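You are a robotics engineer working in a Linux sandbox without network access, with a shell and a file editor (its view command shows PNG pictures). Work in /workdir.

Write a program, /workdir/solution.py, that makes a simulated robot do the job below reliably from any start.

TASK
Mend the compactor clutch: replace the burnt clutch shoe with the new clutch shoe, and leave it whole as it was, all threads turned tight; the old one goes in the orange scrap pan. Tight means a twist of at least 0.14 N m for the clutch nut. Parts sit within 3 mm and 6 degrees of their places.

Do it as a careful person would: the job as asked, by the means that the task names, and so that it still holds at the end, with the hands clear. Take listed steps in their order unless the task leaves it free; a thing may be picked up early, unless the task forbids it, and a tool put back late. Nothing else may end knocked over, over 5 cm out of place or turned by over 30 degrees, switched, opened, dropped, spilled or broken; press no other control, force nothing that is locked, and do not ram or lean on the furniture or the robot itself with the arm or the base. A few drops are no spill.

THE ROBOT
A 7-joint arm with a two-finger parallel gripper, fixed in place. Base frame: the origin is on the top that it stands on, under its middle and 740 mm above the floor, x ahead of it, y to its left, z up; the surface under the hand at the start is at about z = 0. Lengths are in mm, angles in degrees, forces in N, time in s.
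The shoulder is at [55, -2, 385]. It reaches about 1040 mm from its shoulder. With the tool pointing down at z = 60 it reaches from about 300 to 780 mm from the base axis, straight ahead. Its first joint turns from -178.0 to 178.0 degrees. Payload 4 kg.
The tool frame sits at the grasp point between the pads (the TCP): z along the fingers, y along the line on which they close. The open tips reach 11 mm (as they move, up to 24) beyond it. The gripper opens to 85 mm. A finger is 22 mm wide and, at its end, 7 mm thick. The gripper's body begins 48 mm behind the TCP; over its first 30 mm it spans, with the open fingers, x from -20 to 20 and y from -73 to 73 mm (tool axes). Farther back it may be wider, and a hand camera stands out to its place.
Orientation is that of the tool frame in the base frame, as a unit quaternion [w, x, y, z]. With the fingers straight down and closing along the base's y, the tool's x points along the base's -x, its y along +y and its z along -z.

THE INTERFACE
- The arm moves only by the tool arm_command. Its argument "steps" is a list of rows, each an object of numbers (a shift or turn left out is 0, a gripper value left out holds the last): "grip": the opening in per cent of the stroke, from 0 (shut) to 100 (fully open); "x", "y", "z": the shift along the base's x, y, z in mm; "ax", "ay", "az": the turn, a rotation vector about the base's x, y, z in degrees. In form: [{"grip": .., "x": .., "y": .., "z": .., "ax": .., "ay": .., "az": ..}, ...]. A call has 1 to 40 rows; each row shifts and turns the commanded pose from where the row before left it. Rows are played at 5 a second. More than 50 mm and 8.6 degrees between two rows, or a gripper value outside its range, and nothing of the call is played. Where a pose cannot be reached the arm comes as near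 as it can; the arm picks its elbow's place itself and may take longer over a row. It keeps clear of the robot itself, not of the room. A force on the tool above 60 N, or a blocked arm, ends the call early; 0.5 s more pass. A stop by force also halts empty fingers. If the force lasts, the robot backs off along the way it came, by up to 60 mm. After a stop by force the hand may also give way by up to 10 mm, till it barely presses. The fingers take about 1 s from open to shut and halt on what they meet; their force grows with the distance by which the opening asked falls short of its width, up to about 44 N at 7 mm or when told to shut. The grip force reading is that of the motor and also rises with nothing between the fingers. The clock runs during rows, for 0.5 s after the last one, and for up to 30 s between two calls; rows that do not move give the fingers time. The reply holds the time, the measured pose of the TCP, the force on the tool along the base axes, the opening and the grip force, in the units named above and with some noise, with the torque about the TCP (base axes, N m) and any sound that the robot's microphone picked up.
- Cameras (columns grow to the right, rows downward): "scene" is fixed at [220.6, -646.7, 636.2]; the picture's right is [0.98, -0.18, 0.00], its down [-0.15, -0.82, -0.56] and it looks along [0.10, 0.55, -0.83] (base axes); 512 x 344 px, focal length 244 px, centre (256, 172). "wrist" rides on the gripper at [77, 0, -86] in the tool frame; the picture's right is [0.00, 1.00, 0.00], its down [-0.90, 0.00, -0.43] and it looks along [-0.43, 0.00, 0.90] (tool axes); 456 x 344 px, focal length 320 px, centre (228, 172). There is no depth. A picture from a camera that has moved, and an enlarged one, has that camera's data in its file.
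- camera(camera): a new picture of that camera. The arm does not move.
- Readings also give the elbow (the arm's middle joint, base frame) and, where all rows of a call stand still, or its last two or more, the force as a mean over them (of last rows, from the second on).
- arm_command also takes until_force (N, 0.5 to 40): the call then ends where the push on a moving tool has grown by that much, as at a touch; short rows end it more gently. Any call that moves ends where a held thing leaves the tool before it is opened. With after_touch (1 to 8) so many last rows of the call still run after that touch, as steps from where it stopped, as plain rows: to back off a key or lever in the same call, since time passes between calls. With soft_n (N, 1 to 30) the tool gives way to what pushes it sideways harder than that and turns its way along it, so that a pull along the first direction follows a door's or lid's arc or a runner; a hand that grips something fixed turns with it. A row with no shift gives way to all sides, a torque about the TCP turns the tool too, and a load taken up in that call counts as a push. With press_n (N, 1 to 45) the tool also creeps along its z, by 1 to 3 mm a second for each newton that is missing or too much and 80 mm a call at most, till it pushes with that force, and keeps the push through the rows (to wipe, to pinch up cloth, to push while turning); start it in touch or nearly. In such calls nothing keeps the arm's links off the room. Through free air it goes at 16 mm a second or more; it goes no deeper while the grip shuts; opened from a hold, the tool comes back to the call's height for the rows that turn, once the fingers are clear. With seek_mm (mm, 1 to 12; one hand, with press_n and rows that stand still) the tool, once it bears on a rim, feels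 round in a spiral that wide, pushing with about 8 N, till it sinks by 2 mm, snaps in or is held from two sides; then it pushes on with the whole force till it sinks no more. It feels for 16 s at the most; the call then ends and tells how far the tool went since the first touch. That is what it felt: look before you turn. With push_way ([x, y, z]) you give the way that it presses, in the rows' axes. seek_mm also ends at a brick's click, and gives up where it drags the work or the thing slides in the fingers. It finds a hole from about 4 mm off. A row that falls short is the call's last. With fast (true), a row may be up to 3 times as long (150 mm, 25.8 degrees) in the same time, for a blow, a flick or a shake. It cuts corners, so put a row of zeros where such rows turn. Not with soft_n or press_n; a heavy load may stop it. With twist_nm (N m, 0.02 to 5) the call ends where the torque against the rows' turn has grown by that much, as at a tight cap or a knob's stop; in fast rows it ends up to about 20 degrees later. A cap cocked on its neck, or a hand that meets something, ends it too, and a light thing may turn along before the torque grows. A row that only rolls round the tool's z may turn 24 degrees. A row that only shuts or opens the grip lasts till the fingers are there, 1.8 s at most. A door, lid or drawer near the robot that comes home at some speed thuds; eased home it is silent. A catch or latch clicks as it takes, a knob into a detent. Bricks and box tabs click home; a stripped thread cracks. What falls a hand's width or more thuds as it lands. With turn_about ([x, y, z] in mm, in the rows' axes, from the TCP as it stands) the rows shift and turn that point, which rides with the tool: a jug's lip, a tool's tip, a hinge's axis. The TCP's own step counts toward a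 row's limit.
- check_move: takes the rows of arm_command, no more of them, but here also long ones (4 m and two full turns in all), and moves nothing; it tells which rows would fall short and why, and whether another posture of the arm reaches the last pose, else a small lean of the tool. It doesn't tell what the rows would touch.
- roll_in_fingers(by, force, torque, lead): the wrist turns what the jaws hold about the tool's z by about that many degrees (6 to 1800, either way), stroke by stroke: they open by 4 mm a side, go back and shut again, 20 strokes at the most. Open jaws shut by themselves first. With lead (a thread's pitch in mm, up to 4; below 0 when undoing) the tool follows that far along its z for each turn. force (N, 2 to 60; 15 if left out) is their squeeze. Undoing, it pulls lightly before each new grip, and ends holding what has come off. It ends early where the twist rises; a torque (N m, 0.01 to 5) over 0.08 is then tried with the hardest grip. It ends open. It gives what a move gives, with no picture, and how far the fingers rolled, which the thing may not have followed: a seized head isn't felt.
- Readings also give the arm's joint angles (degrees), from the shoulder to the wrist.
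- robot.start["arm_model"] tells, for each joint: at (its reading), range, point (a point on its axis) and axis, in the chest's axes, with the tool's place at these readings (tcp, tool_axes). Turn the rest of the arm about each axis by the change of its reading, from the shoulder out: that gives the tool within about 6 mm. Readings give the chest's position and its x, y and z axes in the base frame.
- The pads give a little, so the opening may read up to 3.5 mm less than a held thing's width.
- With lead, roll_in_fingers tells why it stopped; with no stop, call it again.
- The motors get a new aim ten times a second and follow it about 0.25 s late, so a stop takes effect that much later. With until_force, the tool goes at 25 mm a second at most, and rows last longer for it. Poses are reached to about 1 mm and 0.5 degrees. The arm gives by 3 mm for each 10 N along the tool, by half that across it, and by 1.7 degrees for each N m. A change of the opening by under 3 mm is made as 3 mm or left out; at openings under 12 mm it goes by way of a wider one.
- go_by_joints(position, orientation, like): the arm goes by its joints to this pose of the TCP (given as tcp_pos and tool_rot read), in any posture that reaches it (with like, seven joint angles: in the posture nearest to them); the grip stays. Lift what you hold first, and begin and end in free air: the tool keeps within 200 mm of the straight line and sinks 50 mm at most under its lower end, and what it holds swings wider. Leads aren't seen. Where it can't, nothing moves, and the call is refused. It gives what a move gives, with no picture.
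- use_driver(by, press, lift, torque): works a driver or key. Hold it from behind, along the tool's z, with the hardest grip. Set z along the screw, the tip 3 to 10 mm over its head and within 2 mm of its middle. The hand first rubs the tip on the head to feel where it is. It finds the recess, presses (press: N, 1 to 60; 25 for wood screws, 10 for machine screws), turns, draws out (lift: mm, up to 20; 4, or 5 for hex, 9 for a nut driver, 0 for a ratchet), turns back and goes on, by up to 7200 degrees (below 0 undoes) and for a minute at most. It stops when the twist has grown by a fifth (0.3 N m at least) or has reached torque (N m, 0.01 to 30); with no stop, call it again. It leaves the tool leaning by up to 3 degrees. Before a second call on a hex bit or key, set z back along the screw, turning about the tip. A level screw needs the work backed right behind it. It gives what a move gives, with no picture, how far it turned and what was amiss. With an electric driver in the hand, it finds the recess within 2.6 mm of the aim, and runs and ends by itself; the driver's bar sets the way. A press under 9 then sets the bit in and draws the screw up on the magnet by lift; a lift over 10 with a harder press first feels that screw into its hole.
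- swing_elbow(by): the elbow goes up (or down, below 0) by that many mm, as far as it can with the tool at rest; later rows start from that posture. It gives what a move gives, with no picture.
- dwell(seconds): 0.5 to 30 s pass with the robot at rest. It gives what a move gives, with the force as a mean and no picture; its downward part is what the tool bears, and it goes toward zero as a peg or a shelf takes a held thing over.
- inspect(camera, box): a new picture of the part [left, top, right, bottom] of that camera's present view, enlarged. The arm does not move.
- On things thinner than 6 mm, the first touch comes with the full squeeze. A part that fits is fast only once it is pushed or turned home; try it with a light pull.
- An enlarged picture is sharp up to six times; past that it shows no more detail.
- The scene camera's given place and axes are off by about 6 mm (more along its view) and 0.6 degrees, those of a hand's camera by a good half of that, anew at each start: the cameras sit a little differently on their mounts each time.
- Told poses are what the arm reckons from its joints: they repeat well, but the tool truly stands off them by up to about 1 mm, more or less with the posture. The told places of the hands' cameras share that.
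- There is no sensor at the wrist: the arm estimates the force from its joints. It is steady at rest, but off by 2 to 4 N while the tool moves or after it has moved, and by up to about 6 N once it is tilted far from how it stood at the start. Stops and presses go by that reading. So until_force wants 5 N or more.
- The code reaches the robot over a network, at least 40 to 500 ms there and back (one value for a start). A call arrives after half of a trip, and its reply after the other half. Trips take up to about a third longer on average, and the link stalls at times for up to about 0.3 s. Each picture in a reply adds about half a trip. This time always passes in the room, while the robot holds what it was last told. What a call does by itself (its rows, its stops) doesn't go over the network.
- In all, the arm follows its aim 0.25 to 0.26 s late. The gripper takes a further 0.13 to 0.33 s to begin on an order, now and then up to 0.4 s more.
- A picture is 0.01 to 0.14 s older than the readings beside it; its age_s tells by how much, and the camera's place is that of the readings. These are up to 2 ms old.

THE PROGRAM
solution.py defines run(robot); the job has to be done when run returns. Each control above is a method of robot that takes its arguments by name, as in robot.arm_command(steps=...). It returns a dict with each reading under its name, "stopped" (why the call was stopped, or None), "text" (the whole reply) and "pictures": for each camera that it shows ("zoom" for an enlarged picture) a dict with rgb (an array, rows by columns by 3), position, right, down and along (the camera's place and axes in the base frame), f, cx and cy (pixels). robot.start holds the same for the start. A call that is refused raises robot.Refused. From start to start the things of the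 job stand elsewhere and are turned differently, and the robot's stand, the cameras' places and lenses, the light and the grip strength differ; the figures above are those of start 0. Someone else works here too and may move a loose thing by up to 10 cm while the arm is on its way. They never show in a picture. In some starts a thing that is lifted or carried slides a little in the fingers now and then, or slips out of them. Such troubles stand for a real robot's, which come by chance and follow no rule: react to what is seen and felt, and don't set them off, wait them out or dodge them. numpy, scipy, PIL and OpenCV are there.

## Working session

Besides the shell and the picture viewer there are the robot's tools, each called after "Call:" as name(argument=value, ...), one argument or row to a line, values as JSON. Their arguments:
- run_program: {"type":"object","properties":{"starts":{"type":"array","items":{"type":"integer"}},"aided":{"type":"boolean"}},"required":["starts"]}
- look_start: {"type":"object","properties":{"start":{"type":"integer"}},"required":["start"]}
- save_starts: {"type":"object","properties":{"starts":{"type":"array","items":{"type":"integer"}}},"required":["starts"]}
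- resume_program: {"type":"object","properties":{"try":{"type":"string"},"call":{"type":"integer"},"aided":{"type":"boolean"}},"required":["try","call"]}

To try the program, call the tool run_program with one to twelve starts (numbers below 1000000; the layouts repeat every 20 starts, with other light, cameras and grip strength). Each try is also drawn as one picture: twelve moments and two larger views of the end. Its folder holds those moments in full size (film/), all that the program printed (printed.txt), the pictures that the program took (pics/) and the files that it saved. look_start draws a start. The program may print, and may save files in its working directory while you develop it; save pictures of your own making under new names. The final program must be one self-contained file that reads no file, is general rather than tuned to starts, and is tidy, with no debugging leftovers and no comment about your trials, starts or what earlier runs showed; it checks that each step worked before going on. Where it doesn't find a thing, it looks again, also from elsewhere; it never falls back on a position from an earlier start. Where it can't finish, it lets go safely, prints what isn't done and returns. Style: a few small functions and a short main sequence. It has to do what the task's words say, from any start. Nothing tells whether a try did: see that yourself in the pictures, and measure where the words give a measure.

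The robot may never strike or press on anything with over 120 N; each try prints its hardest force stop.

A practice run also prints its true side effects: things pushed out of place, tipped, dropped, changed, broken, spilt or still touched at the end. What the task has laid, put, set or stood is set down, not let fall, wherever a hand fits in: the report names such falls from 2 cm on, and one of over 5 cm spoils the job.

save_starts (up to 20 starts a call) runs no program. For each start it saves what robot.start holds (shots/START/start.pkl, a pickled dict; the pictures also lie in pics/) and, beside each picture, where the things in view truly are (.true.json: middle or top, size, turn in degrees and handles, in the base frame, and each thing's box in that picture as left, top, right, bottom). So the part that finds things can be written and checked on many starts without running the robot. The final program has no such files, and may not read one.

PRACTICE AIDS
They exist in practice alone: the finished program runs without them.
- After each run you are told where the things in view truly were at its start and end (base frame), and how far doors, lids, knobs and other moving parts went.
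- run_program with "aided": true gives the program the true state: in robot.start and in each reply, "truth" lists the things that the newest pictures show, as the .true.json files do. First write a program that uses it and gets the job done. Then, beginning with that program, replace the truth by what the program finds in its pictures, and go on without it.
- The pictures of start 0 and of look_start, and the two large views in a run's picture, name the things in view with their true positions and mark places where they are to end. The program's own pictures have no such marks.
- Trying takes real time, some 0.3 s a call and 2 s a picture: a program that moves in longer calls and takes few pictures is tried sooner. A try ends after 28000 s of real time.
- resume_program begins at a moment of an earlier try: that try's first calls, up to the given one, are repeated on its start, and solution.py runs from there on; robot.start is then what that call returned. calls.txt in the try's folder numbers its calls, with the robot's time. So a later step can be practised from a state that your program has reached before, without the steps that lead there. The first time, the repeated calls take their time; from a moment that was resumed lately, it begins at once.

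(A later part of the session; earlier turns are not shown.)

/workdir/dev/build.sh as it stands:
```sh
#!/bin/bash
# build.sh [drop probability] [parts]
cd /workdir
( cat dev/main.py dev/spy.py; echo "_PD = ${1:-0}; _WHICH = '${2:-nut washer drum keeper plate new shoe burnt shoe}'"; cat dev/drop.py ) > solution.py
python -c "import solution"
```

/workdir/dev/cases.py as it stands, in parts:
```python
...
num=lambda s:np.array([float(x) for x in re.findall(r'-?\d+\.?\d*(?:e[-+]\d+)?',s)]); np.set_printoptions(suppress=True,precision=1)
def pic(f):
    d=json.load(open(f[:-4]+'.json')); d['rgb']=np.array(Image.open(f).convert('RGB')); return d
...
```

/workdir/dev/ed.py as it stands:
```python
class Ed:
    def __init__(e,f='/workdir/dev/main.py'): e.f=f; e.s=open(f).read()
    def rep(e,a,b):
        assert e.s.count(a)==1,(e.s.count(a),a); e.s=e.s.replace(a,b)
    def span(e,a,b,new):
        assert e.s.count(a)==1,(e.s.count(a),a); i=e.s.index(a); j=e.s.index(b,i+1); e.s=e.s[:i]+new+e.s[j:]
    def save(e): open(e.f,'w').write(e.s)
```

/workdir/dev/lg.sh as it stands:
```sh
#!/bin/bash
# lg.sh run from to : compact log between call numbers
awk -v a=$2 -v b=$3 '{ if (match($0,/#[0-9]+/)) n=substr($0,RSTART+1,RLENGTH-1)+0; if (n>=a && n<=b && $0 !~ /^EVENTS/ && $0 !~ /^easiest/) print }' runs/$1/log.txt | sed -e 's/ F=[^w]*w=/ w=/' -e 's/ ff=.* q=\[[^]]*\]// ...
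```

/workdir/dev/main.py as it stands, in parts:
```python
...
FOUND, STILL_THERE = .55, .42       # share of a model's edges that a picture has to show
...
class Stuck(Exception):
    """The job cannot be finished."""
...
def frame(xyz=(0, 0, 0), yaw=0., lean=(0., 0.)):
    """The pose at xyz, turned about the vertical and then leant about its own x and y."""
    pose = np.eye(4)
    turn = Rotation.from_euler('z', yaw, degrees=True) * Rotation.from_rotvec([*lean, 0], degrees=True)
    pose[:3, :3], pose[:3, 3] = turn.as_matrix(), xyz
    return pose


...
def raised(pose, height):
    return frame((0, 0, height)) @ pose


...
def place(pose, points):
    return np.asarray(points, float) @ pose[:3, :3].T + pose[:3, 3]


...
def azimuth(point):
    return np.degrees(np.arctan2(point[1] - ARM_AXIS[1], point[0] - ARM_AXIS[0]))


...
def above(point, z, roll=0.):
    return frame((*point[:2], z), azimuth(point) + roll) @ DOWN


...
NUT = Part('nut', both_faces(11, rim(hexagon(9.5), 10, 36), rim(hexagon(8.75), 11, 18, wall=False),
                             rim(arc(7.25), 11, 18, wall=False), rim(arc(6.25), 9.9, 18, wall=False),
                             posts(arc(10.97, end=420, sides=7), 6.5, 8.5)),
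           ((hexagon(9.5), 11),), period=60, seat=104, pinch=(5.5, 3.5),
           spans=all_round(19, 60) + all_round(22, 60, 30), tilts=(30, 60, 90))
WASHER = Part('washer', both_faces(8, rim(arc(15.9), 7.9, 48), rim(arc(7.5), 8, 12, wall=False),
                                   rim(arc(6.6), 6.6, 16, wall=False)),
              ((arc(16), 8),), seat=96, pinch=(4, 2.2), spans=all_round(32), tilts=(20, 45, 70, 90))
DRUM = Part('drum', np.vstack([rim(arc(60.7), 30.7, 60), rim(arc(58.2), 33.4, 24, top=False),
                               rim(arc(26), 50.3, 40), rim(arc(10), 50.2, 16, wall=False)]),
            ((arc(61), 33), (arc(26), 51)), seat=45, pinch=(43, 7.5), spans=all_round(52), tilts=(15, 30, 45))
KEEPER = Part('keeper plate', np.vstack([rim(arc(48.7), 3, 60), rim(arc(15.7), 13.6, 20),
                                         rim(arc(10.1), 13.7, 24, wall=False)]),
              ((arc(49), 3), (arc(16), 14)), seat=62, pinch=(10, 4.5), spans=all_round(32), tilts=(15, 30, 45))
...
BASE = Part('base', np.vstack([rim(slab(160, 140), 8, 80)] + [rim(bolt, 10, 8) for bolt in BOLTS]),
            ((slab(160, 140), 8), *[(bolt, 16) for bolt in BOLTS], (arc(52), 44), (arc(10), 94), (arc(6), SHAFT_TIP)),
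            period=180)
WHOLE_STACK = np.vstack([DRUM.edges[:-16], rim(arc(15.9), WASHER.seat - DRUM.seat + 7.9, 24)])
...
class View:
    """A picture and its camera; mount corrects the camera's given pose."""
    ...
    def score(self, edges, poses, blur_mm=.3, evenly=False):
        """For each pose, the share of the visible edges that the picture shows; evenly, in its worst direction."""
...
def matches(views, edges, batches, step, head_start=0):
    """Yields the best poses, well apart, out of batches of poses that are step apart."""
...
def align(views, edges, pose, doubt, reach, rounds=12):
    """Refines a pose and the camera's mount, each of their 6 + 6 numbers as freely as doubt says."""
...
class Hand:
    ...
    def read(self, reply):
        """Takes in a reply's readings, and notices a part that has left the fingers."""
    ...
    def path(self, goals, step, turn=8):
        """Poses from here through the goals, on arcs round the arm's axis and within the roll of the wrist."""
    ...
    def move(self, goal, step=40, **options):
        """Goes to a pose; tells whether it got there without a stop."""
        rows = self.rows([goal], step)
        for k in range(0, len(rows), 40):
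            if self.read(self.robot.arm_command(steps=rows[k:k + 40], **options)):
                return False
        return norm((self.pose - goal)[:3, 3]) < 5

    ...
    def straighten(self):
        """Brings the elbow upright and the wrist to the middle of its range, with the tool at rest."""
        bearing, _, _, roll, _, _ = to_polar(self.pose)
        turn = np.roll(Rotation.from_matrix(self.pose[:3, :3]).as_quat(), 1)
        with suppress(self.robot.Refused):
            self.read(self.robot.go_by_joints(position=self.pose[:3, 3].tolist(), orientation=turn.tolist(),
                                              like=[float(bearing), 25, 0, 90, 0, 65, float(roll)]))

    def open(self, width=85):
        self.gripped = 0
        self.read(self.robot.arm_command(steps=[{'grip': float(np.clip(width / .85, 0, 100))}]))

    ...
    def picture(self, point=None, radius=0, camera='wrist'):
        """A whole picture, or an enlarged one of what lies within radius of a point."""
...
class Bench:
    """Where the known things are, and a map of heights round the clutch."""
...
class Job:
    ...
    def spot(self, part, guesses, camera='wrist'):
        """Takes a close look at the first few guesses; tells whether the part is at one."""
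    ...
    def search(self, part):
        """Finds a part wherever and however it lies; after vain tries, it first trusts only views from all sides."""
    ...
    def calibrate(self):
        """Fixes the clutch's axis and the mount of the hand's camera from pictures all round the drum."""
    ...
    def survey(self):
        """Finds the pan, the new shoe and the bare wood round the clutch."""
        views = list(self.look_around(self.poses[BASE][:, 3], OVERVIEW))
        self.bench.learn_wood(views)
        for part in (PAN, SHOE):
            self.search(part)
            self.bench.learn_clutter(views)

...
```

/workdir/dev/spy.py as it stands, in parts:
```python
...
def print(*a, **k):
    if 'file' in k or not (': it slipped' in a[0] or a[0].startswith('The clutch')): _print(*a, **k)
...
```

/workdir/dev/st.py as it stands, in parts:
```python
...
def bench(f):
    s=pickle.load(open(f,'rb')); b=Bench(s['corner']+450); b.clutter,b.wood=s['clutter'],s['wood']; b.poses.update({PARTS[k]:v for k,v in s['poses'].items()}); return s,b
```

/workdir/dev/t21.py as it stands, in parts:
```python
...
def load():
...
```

```bash
cd /workdir/dev; cat > t23.py <<'E'
from t21 import *
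D=(5,5,0,0,0,0,3,3,6,.4,.4,.4)
out=[]
for name,guess,true,files in load():
    r='/workdir/runs/'+name; L=open(r+'/log.txt').read()
    m=re.search(r'mount \[([^\]]*)\] base \[([^\]]*)\]',L)
    if not m: continue
    m_old,b_old=num(m[1]),num(m[2])[:2]
    pics=[pic(f) for f in files]
    d,m_new=align([View(p) for p in pics],WHOLE_STACK,frame((*guess,45)),D,8,40)
    calls=[int(l.split()[0]) for l in open(r+'/calls.txt') if l[0].isdigit() and l.split()[3] in ('camera','inspect')]
    fs=dict(zip(calls,sorted(glob.glob(r+'/pics/*.png'),key=lambda f:int(os.path.basename(f).split('_')[0]))[2:]))
    eo,en=[],[]
    for m in re.finditer(r'#(\d+) see (nut|washer|drum|keeper plate) \[([^\]]*)\] y\S+ t0\.\d d=.*score (0\.[7-9]\d).*TRUE \[([^\]]*)\] foot (\S+) \S+ t0\n',L):
        n=int(m[1])
        if n<19 or n not in fs: continue
        p=json.load(open(fs[n][:-4]+'.json')); p['rgb']=np.zeros((2,2,3))
        A,B=View(p,m_old).pose,View(p,m_new).pose
        po=num(m[3]); pn=place(B@inv(A),po); t=np.r_[num(m[5])[:2],float(m[6])]
        if norm(po-t)>8 or t[2]<40: continue
        eo.append(po-t-np.r_[b_old-true,0]); en.append(pn-t-np.r_[d[:2,3]-true,0])
    if eo:
        f=lambda e:(np.sqrt((np.array(e)[:,:2]**2).sum(1).mean()),np.sqrt((np.array(e)[:,2]**2).mean()))
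        out.append((*f(eo),*f(en),norm((m_old-m_new)*[1,1,1,3,3,3])))
        if out[-1][-1]>1.5: print(name,len(eo),np.array(out[-1]))
print(np.sqrt((np.array(out)**2).mean(0)),np.max(out,0),len(out))
E
time python t23.py
```

```text
014_start11 13 [1.15 0.58 0.51 0.55 2.13]
014_start2 16 [1.37 0.66 0.84 0.73 2.09]
032_start20 5 [1.07 0.61 0.49 0.43 2.56]
032_start23 6 [1.9  1.   0.74 0.53 3.53]
032_start34 13 [0.69 0.37 0.82 0.38 1.92]
033_start43 11 [1.19 0.87 0.65 0.47 2.66]
033_start44 15 [1.05 0.67 0.62 0.66 1.77]
034_start51 17 [1.57 1.07 0.78 0.76 2.65]
034_start78 15 [2.78 1.08 0.6  0.63 3.7 ]
[0.83 0.63 0.64 0.62 1.17] [2.78 1.08 1.05 0.84 3.7 ] 55
real	1m13.863s
user	1m11.196s
sys	0m1.762s
```

```bash
cd /workdir/dev; python - <<'E'
from ed import Ed
e=Ed()
e.span('    def calibrate(self):','    def survey(self):','''    def calibrate(self):
        """Fixes the clutch's axis and the mount of the hand's camera from pictures all round the drum."""
        self.hand.straighten()
        drum = frame((*self.poses[DRUM][:2, 3], DRUM.seat))
        for twist in (0, 20, -20):
            pictures = []
            for z, roll in ((280, 0), (165, -120), (165, -60), (165, 60), (165, 120), (165, 0)):
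                self.hand.move(above(drum[:, 3], z, roll + twist))
                pictures.append(self.hand.picture(raised(drum, 30)[:3, 3], 90))
            drum, self.hand.mount = align([View(picture) for picture in pictures], WHOLE_STACK, drum,
                                          (5, 5, 0, 0, 0, 0, 3, 3, 6, .4, .4, .4), reach=8, rounds=40)
            views = [View(picture, self.hand.mount) for picture in pictures]
            if min(view.score(WHOLE_STACK, drum[None])[0] for view in views) > FOUND:
                self.map_clutch(np.r_[drum[:2, 3], 0], views[0])
                return
        raise Stuck('the clutch does not look as expected')

    def map_clutch(self, centre, view):
        """Begins the map of the bench with the clutch and the parts on its shaft."""
        self.bench = Bench(centre)
        self.poses = self.bench.poses
        turns = np.array([frame(centre, turn) for turn in range(180)])
        self.poses[BASE] = next(matches([view], BASE.edges, [turns], 2))
        for part in (NUT, WASHER, DRUM, KEEPER):
            self.poses[part] = self.seats[part] = frame(centre + (0, 0, part.seat), azimuth(centre))
        self.spot(NUT, [self.seats[NUT]])

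''')
e.save()
E
cd ..; dev/build.sh 0
```

```text
(no output)
```

Call:
run_program(
  starts=[63,78,60,61,62,64,65,66,67,68,69,70],
  aided=true,
)

```text
start 63: the program ran to its end; ended at 980 s after 330 calls; force stops 0; side effects: none; picture: runs/035_start63/film.png
truly, at the start (base frame, mm): clutch shoe middle [198.0, -207.0, 9.0], turned -81.0 degrees; clutch drum middle [184.0, -453.0, 71.0], turned 135.0 degrees; thick clutch washer middle [184.0, -453.0, 100.0], turned 135.0 degrees; clutch nut middle [184.0, -453.0, 109.0], turned 135.0 degrees; orange scrap pan top [7.0, -304.0, 4.0], turned 135.0 degrees
truly, at the end (base frame, mm): clutch drum middle [184.0, -452.0, 71.0], turned 130.0 degrees; thick clutch washer middle [183.0, -452.0, 100.0], turned 91.0 degrees; clutch nut middle [184.0, -453.0, 109.0], turned 36.0 degrees; burnt clutch shoe middle [-3.0, -316.0, 13.0], turned -105.0 degrees; orange scrap pan top [7.0, -304.0, 4.0], turned 135.0 degrees; clutch leaflet middle [-21.0, -606.0, 133.0], turned 128.0 degrees; orange scrap pan middle [7.0, -304.0, 15.0], turned 135.0 degrees
keeper plate: the keeper plate has moved
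#87 drum hold [-0.8  0.2 -5.7] y0 t0.0 True; #122 SLIP z=147; #123 found burnt shoe +11 t0; #135 burnt shoe grip w76 o85 t0 c2.0; #169 SLIP z=66; #170 found new shoe +4 t0; #175 new shoe grip w76 o85 t20 c7.0; #219 found keeper plate +3 t0; #260 drum hold [-0.1  0.2 -5.7] y-0 t0.0 True; #277 SLIP z=155; #278 found washer +3 t0 cpu 37

start 78: the program ran to its end; ended at 832 s after 248 calls; force stops 0; side effects: none; picture: runs/035_start78/film.png
truly, at the start (base frame, mm): clutch shoe middle [194.0, -239.0, 9.0], turned -79.0 degrees; clutch drum middle [184.0, -382.0, 71.0], turned 135.0 degrees; thick clutch washer middle [184.0, -382.0, 100.0], turned 135.0 degrees; clutch nut middle [184.0, -382.0, 109.0], turned 135.0 degrees; orange scrap pan top [7.0, -233.0, 4.0], turned 135.0 degrees; clutch leaflet middle [65.0, -567.0, 133.0], turned 131.0 degrees
truly, at the end (base frame, mm): clutch drum middle [184.0, -382.0, 71.0], turned 135.0 degrees; thick clutch washer middle [184.0, -382.0, 100.0], turned 136.0 degrees; clutch nut middle [184.0, -382.0, 109.0], turned 23.0 degrees; burnt clutch shoe middle [-4.0, -244.0, 13.0], turned -105.0 degrees; orange scrap pan top [7.0, -233.0, 4.0], turned 135.0 degrees; clutch leaflet middle [65.0, -567.0, 133.0], turned 131.0 degrees; orange scrap pan middle [7.0, -233.0, 15.0], turned 135.0 degrees
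 cpu 24

start 60: the program ran to its end; ended at 731 s after 249 calls; force stops 0; side effects: none; picture: runs/035_start60/film.png
truly, at the start (base frame, mm): clutch shoe middle [386.0, -423.0, 9.0], turned -71.0 degrees; clutch drum middle [219.0, -488.0, 71.0], turned 135.0 degrees; thick clutch washer middle [219.0, -488.0, 100.0], turned 135.0 degrees; clutch nut middle [219.0, -488.0, 109.0], turned 135.0 degrees; orange scrap pan top [293.0, -303.0, 4.0], turned 135.0 degrees; clutch leaflet middle [62.0, -672.0, 133.0], turned 122.0 degrees
truly, at the end (base frame, mm): clutch drum middle [220.0, -488.0, 71.0], turned 130.0 degrees; thick clutch washer middle [219.0, -489.0, 100.0], turned 135.0 degrees; clutch nut middle [219.0, -488.0, 109.0], turned 11.0 degrees; burnt clutch shoe middle [293.0, -306.0, 13.0], turned -105.0 degrees; orange scrap pan top [293.0, -303.0, 4.0], turned 135.0 degrees; clutch leaflet middle [62.0, -672.0, 133.0], turned 122.0 degrees; orange scrap pan middle [293.0, -303.0, 15.0], turned 135.0 degrees
#194 drum hold [ 0.  -0.2 -3.5] y0 t0.0 True cpu 24

start 61: the program ran to its end; ended at 813 s after 274 calls; force stops 0; side effects: none; picture: runs/035_start61/film.png
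truly, at the start (base frame, mm): clutch shoe middle [526.0, 129.0, 9.0], turned -94.0 degrees; clutch drum middle [450.0, 240.0, 71.0], turned 0.0 degrees; orange scrap pan top [680.0, 260.0, 4.0], turned 0.0 degrees
truly, at the end (base frame, mm): clutch drum middle [450.0, 240.0, 71.0], turned 0.0 degrees; thick clutch washer middle [451.0, 241.0, 100.0], turned 0.0 degrees; clutch nut middle [450.0, 240.0, 109.0], turned -130.0 degrees; burnt clutch shoe middle [679.0, 262.0, 13.0], turned 120.0 degrees; orange scrap pan top [680.0, 260.0, 4.0], turned 0.0 degrees; clutch leaflet middle [416.0, 476.0, 133.0], turned 9.0 degrees; orange scrap pan middle [680.0, 260.0, 15.0], turned 0.0 degrees
new shoe: the new shoe has moved
#139 found new shoe +5 t0; #242 SLIP z=157; #243 found nut +3 t0 cpu 30

start 62: the program ran to its end; ended at 815 s after 279 calls; force stops 0; side effects: none; picture: runs/035_start62/film.png
truly, at the start (base frame, mm): clutch shoe middle [415.0, -166.0, 9.0], turned 41.0 degrees; clutch drum middle [325.0, -382.0, 71.0], turned 135.0 degrees; thick clutch washer middle [325.0, -382.0, 100.0], turned 135.0 degrees; clutch nut middle [325.0, -382.0, 109.0], turned 135.0 degrees; orange scrap pan top [149.0, -233.0, 4.0], turned 135.0 degrees; clutch leaflet middle [122.0, -526.0, 133.0], turned 132.0 degrees; orange scrap pan middle [149.0, -233.0, 15.0], turned 135.0 degrees
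truly, at the end (base frame, mm): clutch drum middle [326.0, -382.0, 71.0], turned 105.0 degrees; thick clutch washer middle [326.0, -382.0, 100.0], turned 135.0 degrees; clutch nut middle [325.0, -382.0, 109.0], turned -117.0 degrees; burnt clutch shoe middle [138.0, -249.0, 13.0], turned -105.0 degrees; orange scrap pan top [149.0, -233.0, 4.0], turned 135.0 degrees; clutch leaflet middle [122.0, -526.0, 133.0], turned 132.0 degrees; orange scrap pan middle [149.0, -233.0, 15.0], turned 135.0 degrees
drum: the drum has moved
#188 found drum +3 t0; #245 SLIP z=86; #246 found nut +4 t0 cpu 31

start 64: the program ran to its end; ended at 838 s after 305 calls; force stops 0; side effects: none; picture: runs/035_start64/film.png
truly, at the start (base frame, mm): clutch shoe middle [558.0, 488.0, 9.0], turned -45.0 degrees; clutch drum middle [290.0, 417.0, 71.0], turned 45.0 degrees; thick clutch washer middle [290.0, 417.0, 100.0], turned 45.0 degrees; clutch nut middle [290.0, 417.0, 109.0], turned 45.0 degrees; orange scrap pan top [438.0, 594.0, 4.0], turned 45.0 degrees; orange scrap pan middle [438.0, 594.0, 15.0], turned 45.0 degrees
truly, at the end (base frame, mm): clutch drum middle [290.0, 417.0, 71.0], turned 45.0 degrees; thick clutch washer middle [290.0, 417.0, 100.0], turned 45.0 degrees; clutch nut middle [290.0, 417.0, 109.0], turned 156.0 degrees; burnt clutch shoe middle [420.0, 580.0, 13.0], turned -165.0 degrees; orange scrap pan top [438.0, 594.0, 4.0], turned 45.0 degrees; clutch leaflet middle [70.0, 570.0, 133.0], turned 48.0 degrees; orange scrap pan middle [438.0, 594.0, 15.0], turned 45.0 degrees
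new shoe: the new shoe has moved
keeper plate: the keeper plate has moved
#52 SLIP z=78; #53 found nut +4 t0; #159 found new shoe +4 t0; #191 found keeper plate +4 t0; #271 SLIP z=147; #272 found nut +4 t0 cpu 33

start 65: the program ran to its end; ended at 818 s after 275 calls; force stops 0; side effects: none; picture: runs/035_start65/film.png
truly, at the start (base frame, mm): clutch shoe middle [562.0, -172.0, 9.0], turned -55.0 degrees; clutch drum middle [500.0, -10.0, 71.0], turned 0.0 degrees; thick clutch washer middle [500.0, -10.0, 100.0], turned 0.0 degrees; clutch nut middle [500.0, -10.0, 109.0], turned 0.0 degrees; orange scrap pan top [730.0, 10.0, 4.0], turned 0.0 degrees
truly, at the end (base frame, mm): clutch drum middle [500.0, -10.0, 71.0], turned -1.0 degrees; thick clutch washer middle [501.0, -10.0, 100.0], turned 0.0 degrees; clutch nut middle [500.0, -10.0, 109.0], turned -176.0 degrees; burnt clutch shoe middle [702.0, 14.0, 13.0], turned 150.0 degrees; orange scrap pan top [730.0, 10.0, 4.0], turned 0.0 degrees; clutch leaflet middle [453.0, 248.0, 133.0], turned 7.0 degrees; orange scrap pan middle [730.0, 10.0, 15.0], turned 0.0 degrees
burnt shoe: the scrap pan has moved
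#144 found scrap pan +3 t0 cpu 31

start 66: the program ran to its end; ended at 1059 s after 417 calls; force stops 0; side effects: none; picture: runs/035_start66/film.png
truly, at the start (base frame, mm): clutch shoe middle [265.0, -300.0, 9.0], turned -86.0 degrees; clutch drum middle [290.0, -488.0, 71.0], turned 135.0 degrees; thick clutch washer middle [290.0, -488.0, 100.0], turned 135.0 degrees; clutch nut middle [290.0, -488.0, 109.0], turned 135.0 degrees; orange scrap pan top [113.0, -339.0, 4.0], turned 135.0 degrees; orange scrap pan middle [113.0, -339.0, 15.0], turned 135.0 degrees; clutch leaflet middle [64.0, -566.0, 133.0], turned 133.0 degrees
truly, at the end (base frame, mm): clutch drum middle [290.0, -488.0, 71.0], turned 71.0 degrees; thick clutch washer middle [289.0, -488.0, 100.0], turned 77.0 degrees; clutch nut middle [290.0, -488.0, 109.0], turned 30.0 degrees; burnt clutch shoe middle [124.0, -327.0, 13.0], turned 45.0 degrees; orange scrap pan top [113.0, -339.0, 4.0], turned 135.0 degrees; clutch leaflet middle [62.0, -568.0, 133.0], turned 133.0 degrees; orange scrap pan middle [113.0, -339.0, 15.0], turned 135.0 degrees
burnt shoe: the burnt shoe has moved
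burnt shoe: the burnt shoe has moved
#69 SLIP z=47; #70 found washer +4 t0; #104 SLIP z=186; #144 tumble 0.79; #105 found drum +39 t47; #145 drum grip w52 o64 t20 c7.0; #196 SLIP z=148; #197 found burnt shoe +24 t4; #222 burnt shoe grip w76 o85 t0 c2.0; #230 found burnt shoe +4 t0; #235 burnt shoe grip w76 o82 t0 c1.0; #262 tumble 0.76; #242 found burnt shoe +20 t34; #263 burnt shoe grip w76 o85 t0 c1.0; #384 SLIP z=156; #385 found nut +3 t0 cpu 70

start 67: the program ran to its end; ended at 756 s after 255 calls; force stops 0; side effects: none; picture: runs/035_start67/film.png
truly, at the start (base frame, mm): clutch shoe middle [466.0, -132.0, 9.0], turned 28.0 degrees; clutch drum middle [361.0, -346.0, 71.0], turned 135.0 degrees; thick clutch washer middle [361.0, -346.0, 100.0], turned 135.0 degrees; orange scrap pan top [184.0, -198.0, 4.0], turned 135.0 degrees
truly, at the end (base frame, mm): clutch drum middle [361.0, -347.0, 71.0], turned 136.0 degrees; thick clutch washer middle [361.0, -347.0, 100.0], turned 136.0 degrees; clutch nut middle [361.0, -346.0, 109.0], turned 30.0 degrees; burnt clutch shoe middle [203.0, -221.0, 13.0], turned -75.0 degrees; orange scrap pan top [184.0, -198.0, 4.0], turned 135.0 degrees; clutch leaflet middle [184.0, -548.0, 133.0], turned 137.0 degrees; orange scrap pan middle [184.0, -198.0, 15.0], turned 135.0 degrees
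 cpu 28

start 68: the program ran to its end; ended at 772 s after 265 calls; force stops 0; side effects: none; picture: runs/035_start68/film.png
truly, at the start (base frame, mm): clutch shoe middle [618.0, 81.0, 9.0], turned 95.0 degrees; clutch drum middle [450.0, 240.0, 71.0], turned 0.0 degrees; orange scrap pan top [680.0, 260.0, 4.0], turned 0.0 degrees
truly, at the end (base frame, mm): clutch drum middle [450.0, 240.0, 71.0], turned 0.0 degrees; thick clutch washer middle [450.0, 239.0, 100.0], turned 112.0 degrees; clutch nut middle [450.0, 240.0, 109.0], turned 127.0 degrees; burnt clutch shoe middle [680.0, 266.0, 13.0], turned 120.0 degrees; orange scrap pan top [680.0, 260.0, 4.0], turned 0.0 degrees; clutch leaflet middle [532.0, 471.0, 133.0], turned -5.0 degrees; orange scrap pan middle [680.0, 260.0, 15.0], turned 0.0 degrees
#68 SLIP z=155; #69 found washer +3 t0 cpu 27

start 69: the program ran to its end; ended at 746 s after 256 calls; force stops 0; side effects: none; picture: runs/035_start69/film.png
truly, at the start (base frame, mm): clutch shoe middle [426.0, -126.0, 9.0], turned -156.0 degrees; clutch drum middle [361.0, -346.0, 71.0], turned 135.0 degrees; thick clutch washer middle [361.0, -346.0, 100.0], turned 135.0 degrees; clutch nut middle [361.0, -346.0, 109.0], turned 135.0 degrees; orange scrap pan top [184.0, -198.0, 4.0], turned 135.0 degrees; clutch leaflet middle [134.0, -459.0, 133.0], turned 140.0 degrees
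truly, at the end (base frame, mm): clutch drum middle [360.0, -347.0, 71.0], turned 136.0 degrees; thick clutch washer middle [361.0, -347.0, 100.0], turned 136.0 degrees; clutch nut middle [361.0, -346.0, 109.0], turned 17.0 degrees; burnt clutch shoe middle [203.0, -221.0, 13.0], turned -75.0 degrees; orange scrap pan top [184.0, -198.0, 4.0], turned 135.0 degrees; clutch leaflet middle [134.0, -459.0, 133.0], turned 140.0 degrees; orange scrap pan middle [184.0, -198.0, 15.0], turned 135.0 degrees
 cpu 27

start 70: the program ran to its end; ended at 854 s after 280 calls; force stops 0; side effects: none; picture: runs/035_start70/film.png
truly, at the start (base frame, mm): clutch shoe middle [456.0, 283.0, 9.0], turned 67.0 degrees; clutch drum middle [500.0, 190.0, 71.0], turned 0.0 degrees; thick clutch washer middle [500.0, 190.0, 100.0], turned 0.0 degrees; clutch nut middle [500.0, 190.0, 109.0], turned 0.0 degrees; orange scrap pan top [730.0, 210.0, 4.0], turned 0.0 degrees; clutch leaflet middle [567.0, 429.0, 133.0], turned 1.0 degrees
truly, at the end (base frame, mm): clutch drum middle [500.0, 190.0, 71.0], turned 0.0 degrees; thick clutch washer middle [500.0, 190.0, 100.0], turned 1.0 degrees; clutch nut middle [500.0, 190.0, 109.0], turned 110.0 degrees; burnt clutch shoe middle [705.0, 209.0, 13.0], turned -150.0 degrees; orange scrap pan top [730.0, 210.0, 4.0], turned 0.0 degrees; clutch leaflet middle [567.0, 429.0, 133.0], turned 1.0 degrees; orange scrap pan middle [730.0, 210.0, 15.0], turned 0.0 degrees
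new shoe: something is in the way of the fingers
#134 new shoe grip w76 o85 t0 c1.0; #140 found new shoe +4 t0; #145 new shoe grip w28 o40 t0 c6.0 cpu 29
```

```bash
cd /workdir; dev/lg.sh 035_start66 192 280 160 | grep -vE "see .*score 0\.[0-3]" | grep -vE "arm_ t=.*(299|300|399|400)\.[0-9]\]" | head -80
```

```text
 #192 arm_* t=496 [300.4, -527.3, 61.1] roll=-10 w=85.1 
 #193 arm_ t=498 [300.9, -527.3, 61.7] roll=-10 w=76.3 
scrap burnt shoe
 #195 arm_ t=501 [301.2, -527.3, 147.3] roll=-10 w=76.3 
 #196 arm_ t=504 [152.2, -400.2, 147.6] roll=-20 w=3.3 STOP:stopped in row 8: the held thing left the tool; the commanded pose is now the measured one ['heard: 
 #197 arm_ t=506 [152.2, -400.2, 147.3] roll=-20 w=82.5 
LOST in scrap it slipped out of the fingers
search burnt shoe
 #198 arm_ t=507 [152.5, -399.6, 155.2] roll=-20 w=82.5 
 #199 arm_ t=508 [152.6, -399.9, 155.4] roll=-20 w=85.1 
 #201 see burnt shoe [ 252.7 -479.2 44. ] y165 t0.0 d=[0.7 0.3 0. ] score 0.76 fresh 0.94 TRUE [137.0, -491.0, 15.0] foot -2.0 y41.0 t35
 #203 see burnt shoe [ 264.7 -296.6 -0.4] y-85 t0.0 d=[ 6. -5.6 -0.4] score 0.42 fresh -0.08 TRUE [137.0, -491.0, 15.0] foot -2.0 y41.0 t35
 #208 see burnt shoe [ 265.5 -296.9 -0.3] y-86 t0.0 d=[-1.9 -2.1 -0.3] score 0.89 fresh 0.82 TRUE [137.0, -491.0, 15.0] foot -2.0 y41.0 t35
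 #208 see burnt shoe [ 265.1 -298.1 0.4] y97 t0.0 d=[-3.6 4.8 0.4] score 0.42 fresh 0.21 TRUE [137.0, -491.0, 15.0] foot -2.0 y41.0 t35
 #210 see burnt shoe [ 317.4 -460.9 44.8] y44 t0.0 d=[ 0.3 -3.2 0.8] score 0.92 fresh 0.92 TRUE [137.0, -491.0, 15.0] foot -2.0 y41.0 t35
 #210 see burnt shoe [ 318.1 -458.7 45.8] y-137 t0.0 d=[-4.8 -6.7 1.8] score 0.43 fresh -0.11 TRUE [137.0, -491.0, 15.0] foot -2.0 y41.0 t35
 #211 see burnt shoe [ 250.3 -478.2 44.5] y-15 t0.0 d=[-1.8 -0.6 0.5] score 0.40 fresh 0.08 TRUE [137.0, -491.0, 15.0] foot -2.0 y41.0 t35
 #211 see burnt shoe [ 252.3 -478.3 45.4] y165 t0.0 d=[-7.6 1.8 1.4] score 0.95 fresh 0.97 TRUE [137.0, -491.0, 15.0] foot -2.0 y41.0 t35
 #214 see burnt shoe [ 264.7 -296.5 -0.3] y-86 t0.0 d=[ 1.4 -1.6 -0.3] score 0.89 fresh 0.68 TRUE [137.0, -491.0, 15.0] foot -2.0 y41.0 t35
 #215 see burnt shoe [ 252.4 -478.9 44.4] y165 t0.0 d=[ 0.3 -3.4 0.4] score 0.96 fresh 1.07 TRUE [137.0, -491.0, 15.0] foot -2.0 y41.0 t35
 #215 see burnt shoe [ 248.9 -478.3 46.2] y-15 t0.0 d=[ 5. -4. 2.2] score 0.42 fresh 0.14 TRUE [137.0, -491.0, 15.0] foot -2.0 y41.0 t35
 #217 see burnt shoe [ 318.2 -460.8 42.7] y43 t0.0 d=[ 1.5 0.5 -1.3] score 0.69 fresh 0.79 TRUE [137.0, -491.0, 15.0] foot -2.0 y41.0 t35
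 #220 see burnt shoe [ 264.7 -297. 0.3] y-86 t0.0 d=[1.3 1.8 0.3] score 0.93 fresh 1.10 TRUE [137.0, -491.0, 15.0] foot -2.0 y41.0 t35
 #220 see burnt shoe [ 264.7 -297.3 1.1] y94 t0.0 d=[0.1 9.6 1.1] score 0.45 fresh 0.44 TRUE [137.0, -491.0, 15.0] foot -2.0 y41.0 t35
 #221 see burnt shoe [ 132.5 -491. -3.6] y42 t4.3 d=[-0.6 -1.3 -3.6] score 0.58 fresh -0.87 TRUE [137.0, -491.0, 15.0] foot -2.0 y41.0 t35
 #221 see burnt shoe [ 133.5 -490.9 -3.9] y-137 t0.0 d=[-5.4 -6.9 -3.9] score 0.43 fresh -0.97 TRUE [137.0, -491.0, 15.0] foot -2.0 y41.0 t35
pick burnt shoe
 grip [ 1. 0. 24.] y0 t0.0 76 85 True 2.0
 #223 arm_ t=541 [147.3, -492.7, 302.0] roll=122 lean=[3.5 2.4] w=85.1 
 #224 arm_ t=543 [147.0, -492.7, 154.0] roll=122 lean=[3.6 2.4] w=85.1 
 #225 arm_ t=544 [147.3, -492.4, 154.3] roll=121 lean=[3.6 2.4] w=85.1 
 #226 see burnt shoe [ 137.4 -492.4 5.6] y42 t3.4 d=[ 2.4 -1.4 3.1] score 0.59 fresh -0.92 TRUE [137.0, -491.0, 15.0] foot -2.0 y41.0 t35
 #227 arm_* t=548 [141.1, -489.3, 79.1] roll=123 lean=[-0.1 3.2] w=85.1 
 #228 see burnt shoe [ 134.3 -495.8 1.9] y41 t3.9 d=[-3.1 -3.4 -3.7] score 0.45 fresh -1.15 TRUE [137.0, -491.0, 15.0] foot -2.0 y41.0 t35
 #229 arm_* t=552 [135.9, -493.8, 25.3] roll=122 lean=[-0.4 4.1] w=85.1 
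LOST in pick the burnt shoe has moved
search burnt shoe
 #231 arm_ t=556 [135.6, -494.0, 154.8] roll=122 lean=[-0.6 4.3] w=85.1 
 #232 arm_ t=557 [135.5, -494.0, 154.7] roll=122 lean=[-0.5 4.2] w=85.1 
 #234 see burnt shoe [ 138. -491.9 5.6] y41 t0.0 d=[ 0.9 -2.1 5.6] score 0.57 fresh -0.98 TRUE [137.0, -491.0, 15.0] foot -2.0 y41.0 t35
 #234 see burnt shoe [ 137.5 -492.3 4.4] y-139 t0.0 d=[-5.4 -8.3 4.4] score 0.40 fresh -1.19 TRUE [137.0, -491.0, 15.0] foot -2.0 y41.0 t35
pick burnt shoe
 grip [ 1. 0. 18.] y0 t0.0 76 82 True 1.0
 #236 arm_ t=560 [139.6, -490.8, 155.5] roll=122 w=85.1 
 #237 arm_ t=561 [139.2, -490.8, 155.4] roll=123 w=82.5 
 #238 see burnt shoe [ 137.8 -491.7 5.1] y41 t0.0 d=[-0.3 0.1 -0.5] score 0.58 fresh -1.00 TRUE [137.0, -491.0, 15.0] foot -2.0 y41.0 t35
 #239 arm_* t=566 [139.1, -490.7, 73.0] roll=122 w=82.5 
 #240 see burnt shoe [ 136.7 -492. 6.4] y39 t0.0 d=[-1. -0.2 1.3] score 0.47 fresh -1.13 TRUE [137.0, -491.0, 15.0] foot -2.0 y41.0 t35
 #241 arm_* t=570 [136.8, -492.3, 25.3] roll=120 w=82.5 
LOST in pick the burnt shoe has moved
search burnt shoe
 #243 arm_ t=574 [136.6, -491.4, 154.6] roll=120 w=82.5 
 #244 arm_ t=575 [136.6, -491.6, 154.5] roll=120 w=85.1 
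 #262 tumble burnt shoe [ 137.6 -492. 13.6] t34 guess [ 132. -494.9 13.2] score 0.76 TRUE [137.0, -491.0, 15.0] t35
pick burnt shoe
 grip [ 1. 0. 21.] y180 t0.0 76 85 True 1.0
 #265 arm_ t=637 [202.9, -426.9, 155.7] roll=-67 lean=[ 1.5 -34.2] w=85.1 
 #266 arm_ t=638 [203.2, -427.0, 156.1] roll=-67 lean=[ 1.7 -34. ] w=85.1 
 #267 see burnt shoe [ 130.6 -498.5 8.5] y42 t34.2 d=[-0.8 -0.7 0. ] score 0.73 fresh -1.02 TRUE [137.0, -491.0, 15.0] foot -2.0 y41.0 t35
 #268 arm_* t=643 [159.0, -470.1, 64.9] roll=-60 lean=[ 1.6 -34. ] w=85.1 
 #269 see burnt shoe [ 130.9 -498.5 9.2] y41 t34.2 d=[ 0.3 -0. 0.7] score 0.76 fresh -1.01 TRUE [137.0, -491.0, 15.0] foot -2.0 y41.0 t35
 #270 arm_* t=647 [140.7, -489.1, 25.8] roll=-58 lean=[ 2.5 -34. ] w=85.1 
 #271 see burnt shoe [ 131. -498.6 9.2] y41 t34.2 d=[ 0.1 -0.1 0. ] score 0.69 fresh -1.16 TRUE [137.0, -491.0, 15.0] foot -2.0 y41.0 t35
 #272 arm_* t=648 [140.4, -490.0, 26.0] roll=-58 lean=[ 2.7 -34.1] w=85.1 
 #273 arm_ t=650 [140.2, -490.3, 26.7] roll=-58 lean=[ 2.5 -34. ] w=76.3 
scrap burnt shoe
 #275 arm_ t=653 [139.5, -489.9, 70.0] roll=-58 lean=[ 2.5 -34. ] w=76.3 
 #276 arm_ t=655 [122.0, -331.9, 71.2] roll=-56 w=76.3 
 #277 arm_* t=658 [120.7, -330.4, 124.6] roll=-55 w=76.3 
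check_hold burnt shoe
 #278 see burnt shoe [ 120.9 -330.8 104.3] y45 t0.1 d=[0.9 0.3 0.7] score 0.68 fresh -1.69 TRUE [124.0, -326.0, 113.0] foot 104.0 y45.0 t1
 hold [ 0.8 -0.4 0.7] y0 t0.0 True
 #279 arm_* t=659 [120.0, -331.4, 123.7] roll=-56 w=76.3 
 #280 see scrap pan [ 115.7 -337.2 2.1] y135 t4.0 d=[3.6 3. 2.1] score 0.73 TRUE [113.0, -339.0, 15.0] foot 0.0 y135.0 t0
lower burnt shoe
```

```bash
cd /workdir; dev/lg.sh 035_start70 133 141 200; python - <<'E'
import glob,os
r='/workdir/runs/035_start70'
calls=[(int(l.split()[0]),l.split()[3]) for l in open(r+'/calls.txt') if l[0].isdigit() and l.split()[3] in ('camera','inspect')]
files=sorted(glob.glob(r+'/pics/*.png'),key=lambda f:int(os.path.basename(f).split('_')[0]))[2:]
print([(c,os.path.basename(f)) for c,f in zip(calls,files) if 134<c[0]<146])
E
```

```text
 #133 see scrap pan [730.4 211.7 -0.7] y0 t0.0 d=[ 0.2 0.7 -0.7] score 0.80 TRUE [730.0, 210.0, 15.0] foot 0.0 y0.0 t0
pick new shoe
 grip [ 1. 0. 21.] y180 t0.0 76 85 True 1.0
 #135 arm_ t=435 [442.0, 267.6, 155.1] roll=-148 lean=[3. 7.4] w=85.1 
 #136 arm_ t=436 [442.1, 267.4, 153.9] roll=-148 lean=[3. 7.3] w=85.1 
 #137 see new shoe [455.8 280.7 0.7] y67 t0.0 d=[-0.5 -1.6 -1.9] score 0.81 fresh 0.79 TRUE [456.0, 283.0, 9.0] foot 0.0 y67.0 t0
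 #138 arm_* t=441 [456.4, 282.7, 71.8] roll=-148 w=85.1 
 #139 see new shoe [455.4 280.3 0.4] y67 t0.0 d=[-0.5 -0.7 0.4] score 0.82 fresh 0.67 TRUE [456.0, 283.0, 9.0] foot 0.0 y67.0 t0
 #140 arm_* t=445 [456.3, 281.8, 25.3] roll=-148 w=85.1 STOP:stopped in row 11: touch 
LOST in pick something is in the way of the fingers
search new shoe
 #141 arm_ t=448 [455.9, 280.5, 155.3] roll=-148 w=85.1 
[((137, 'inspect'), '159_zoom.png'), ((139, 'inspect'), '161_zoom.png'), ((143, 'camera'), '165_wrist.png'), ((144, 'inspect'), '166_zoom.png')]
```

View /workdir/runs/035_start70/pics/165_wrist.png

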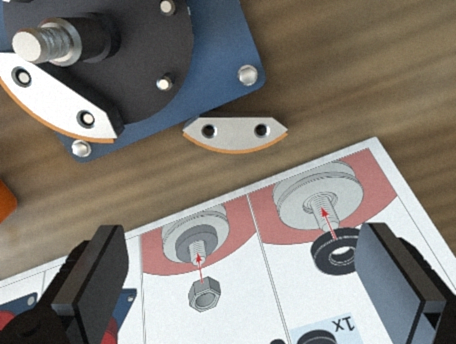

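View /workdir/runs/035_start70/film.png

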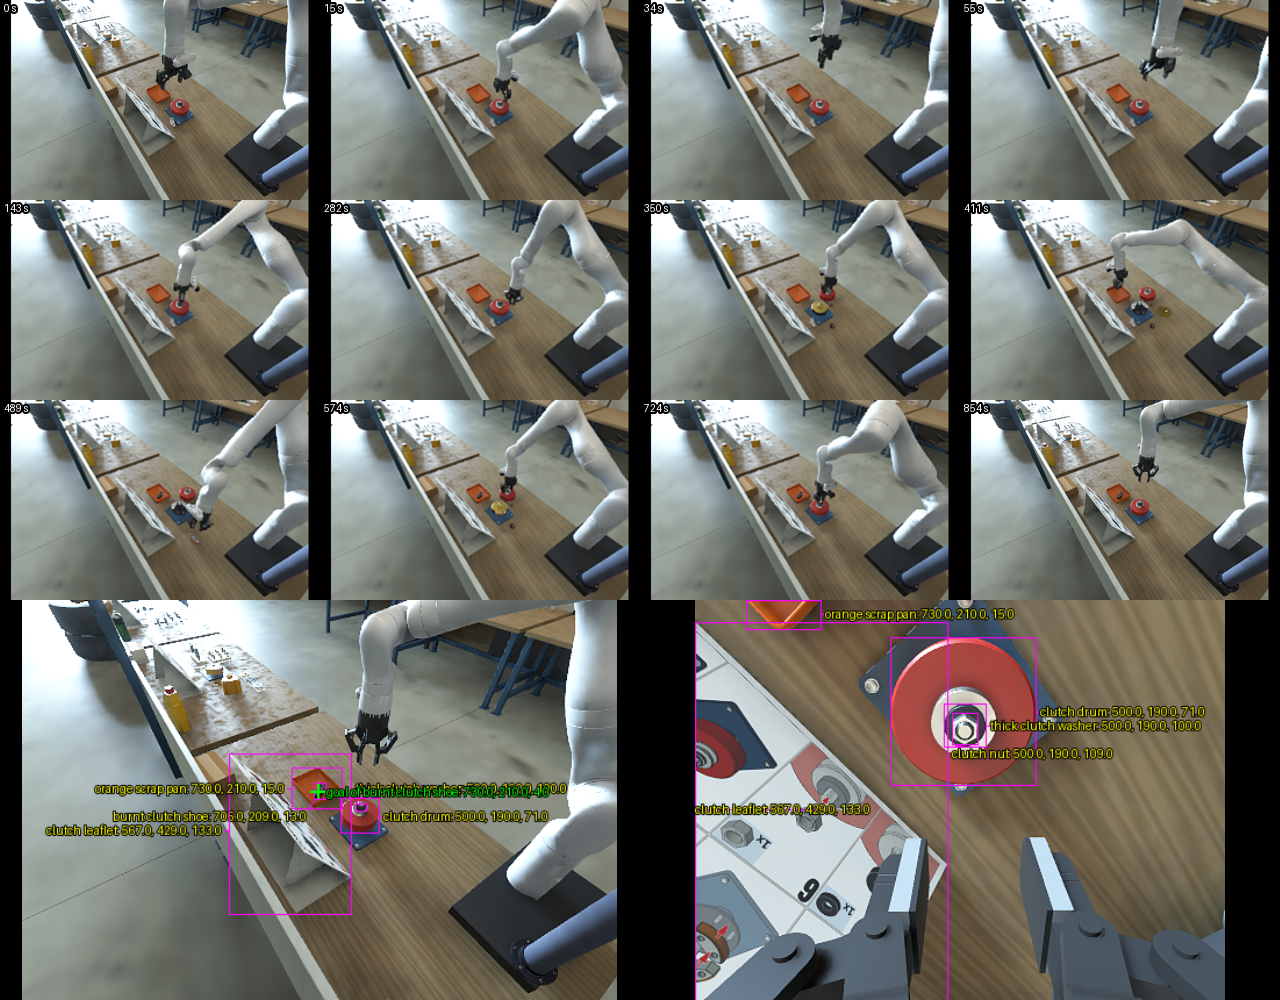

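```bash
cd /workdir/dev; python - <<'E'
from ed import Ed
e=Ed()
e.rep('''                if put(part) or put(part):
''','''                if any(put(part) for _ in range(2)):
''')
e.save()
E
cd ..; cp dev/main.py solution.py; cp dev/main.py dev/main_v4.py; python -c "import solution"; grep -nE "truth|open\(['\"]|pickle|imwrite|import " solution.py; awk 'length>120' solution.py | wc -l; md5sum solution.py
```

```text
7:from contextlib import suppress
8:from dataclasses import dataclass, replace
9:from functools import cached_property, partial
10:from itertools import chain, islice, product
11:from operator import itemgetter
13:import cv2
14:import numpy as np
15:from numpy.linalg import inv, norm
16:from scipy.spatial.transform import Rotation
0
3ee522bccbed38f190b1c183fc0d37db  solution.py
```

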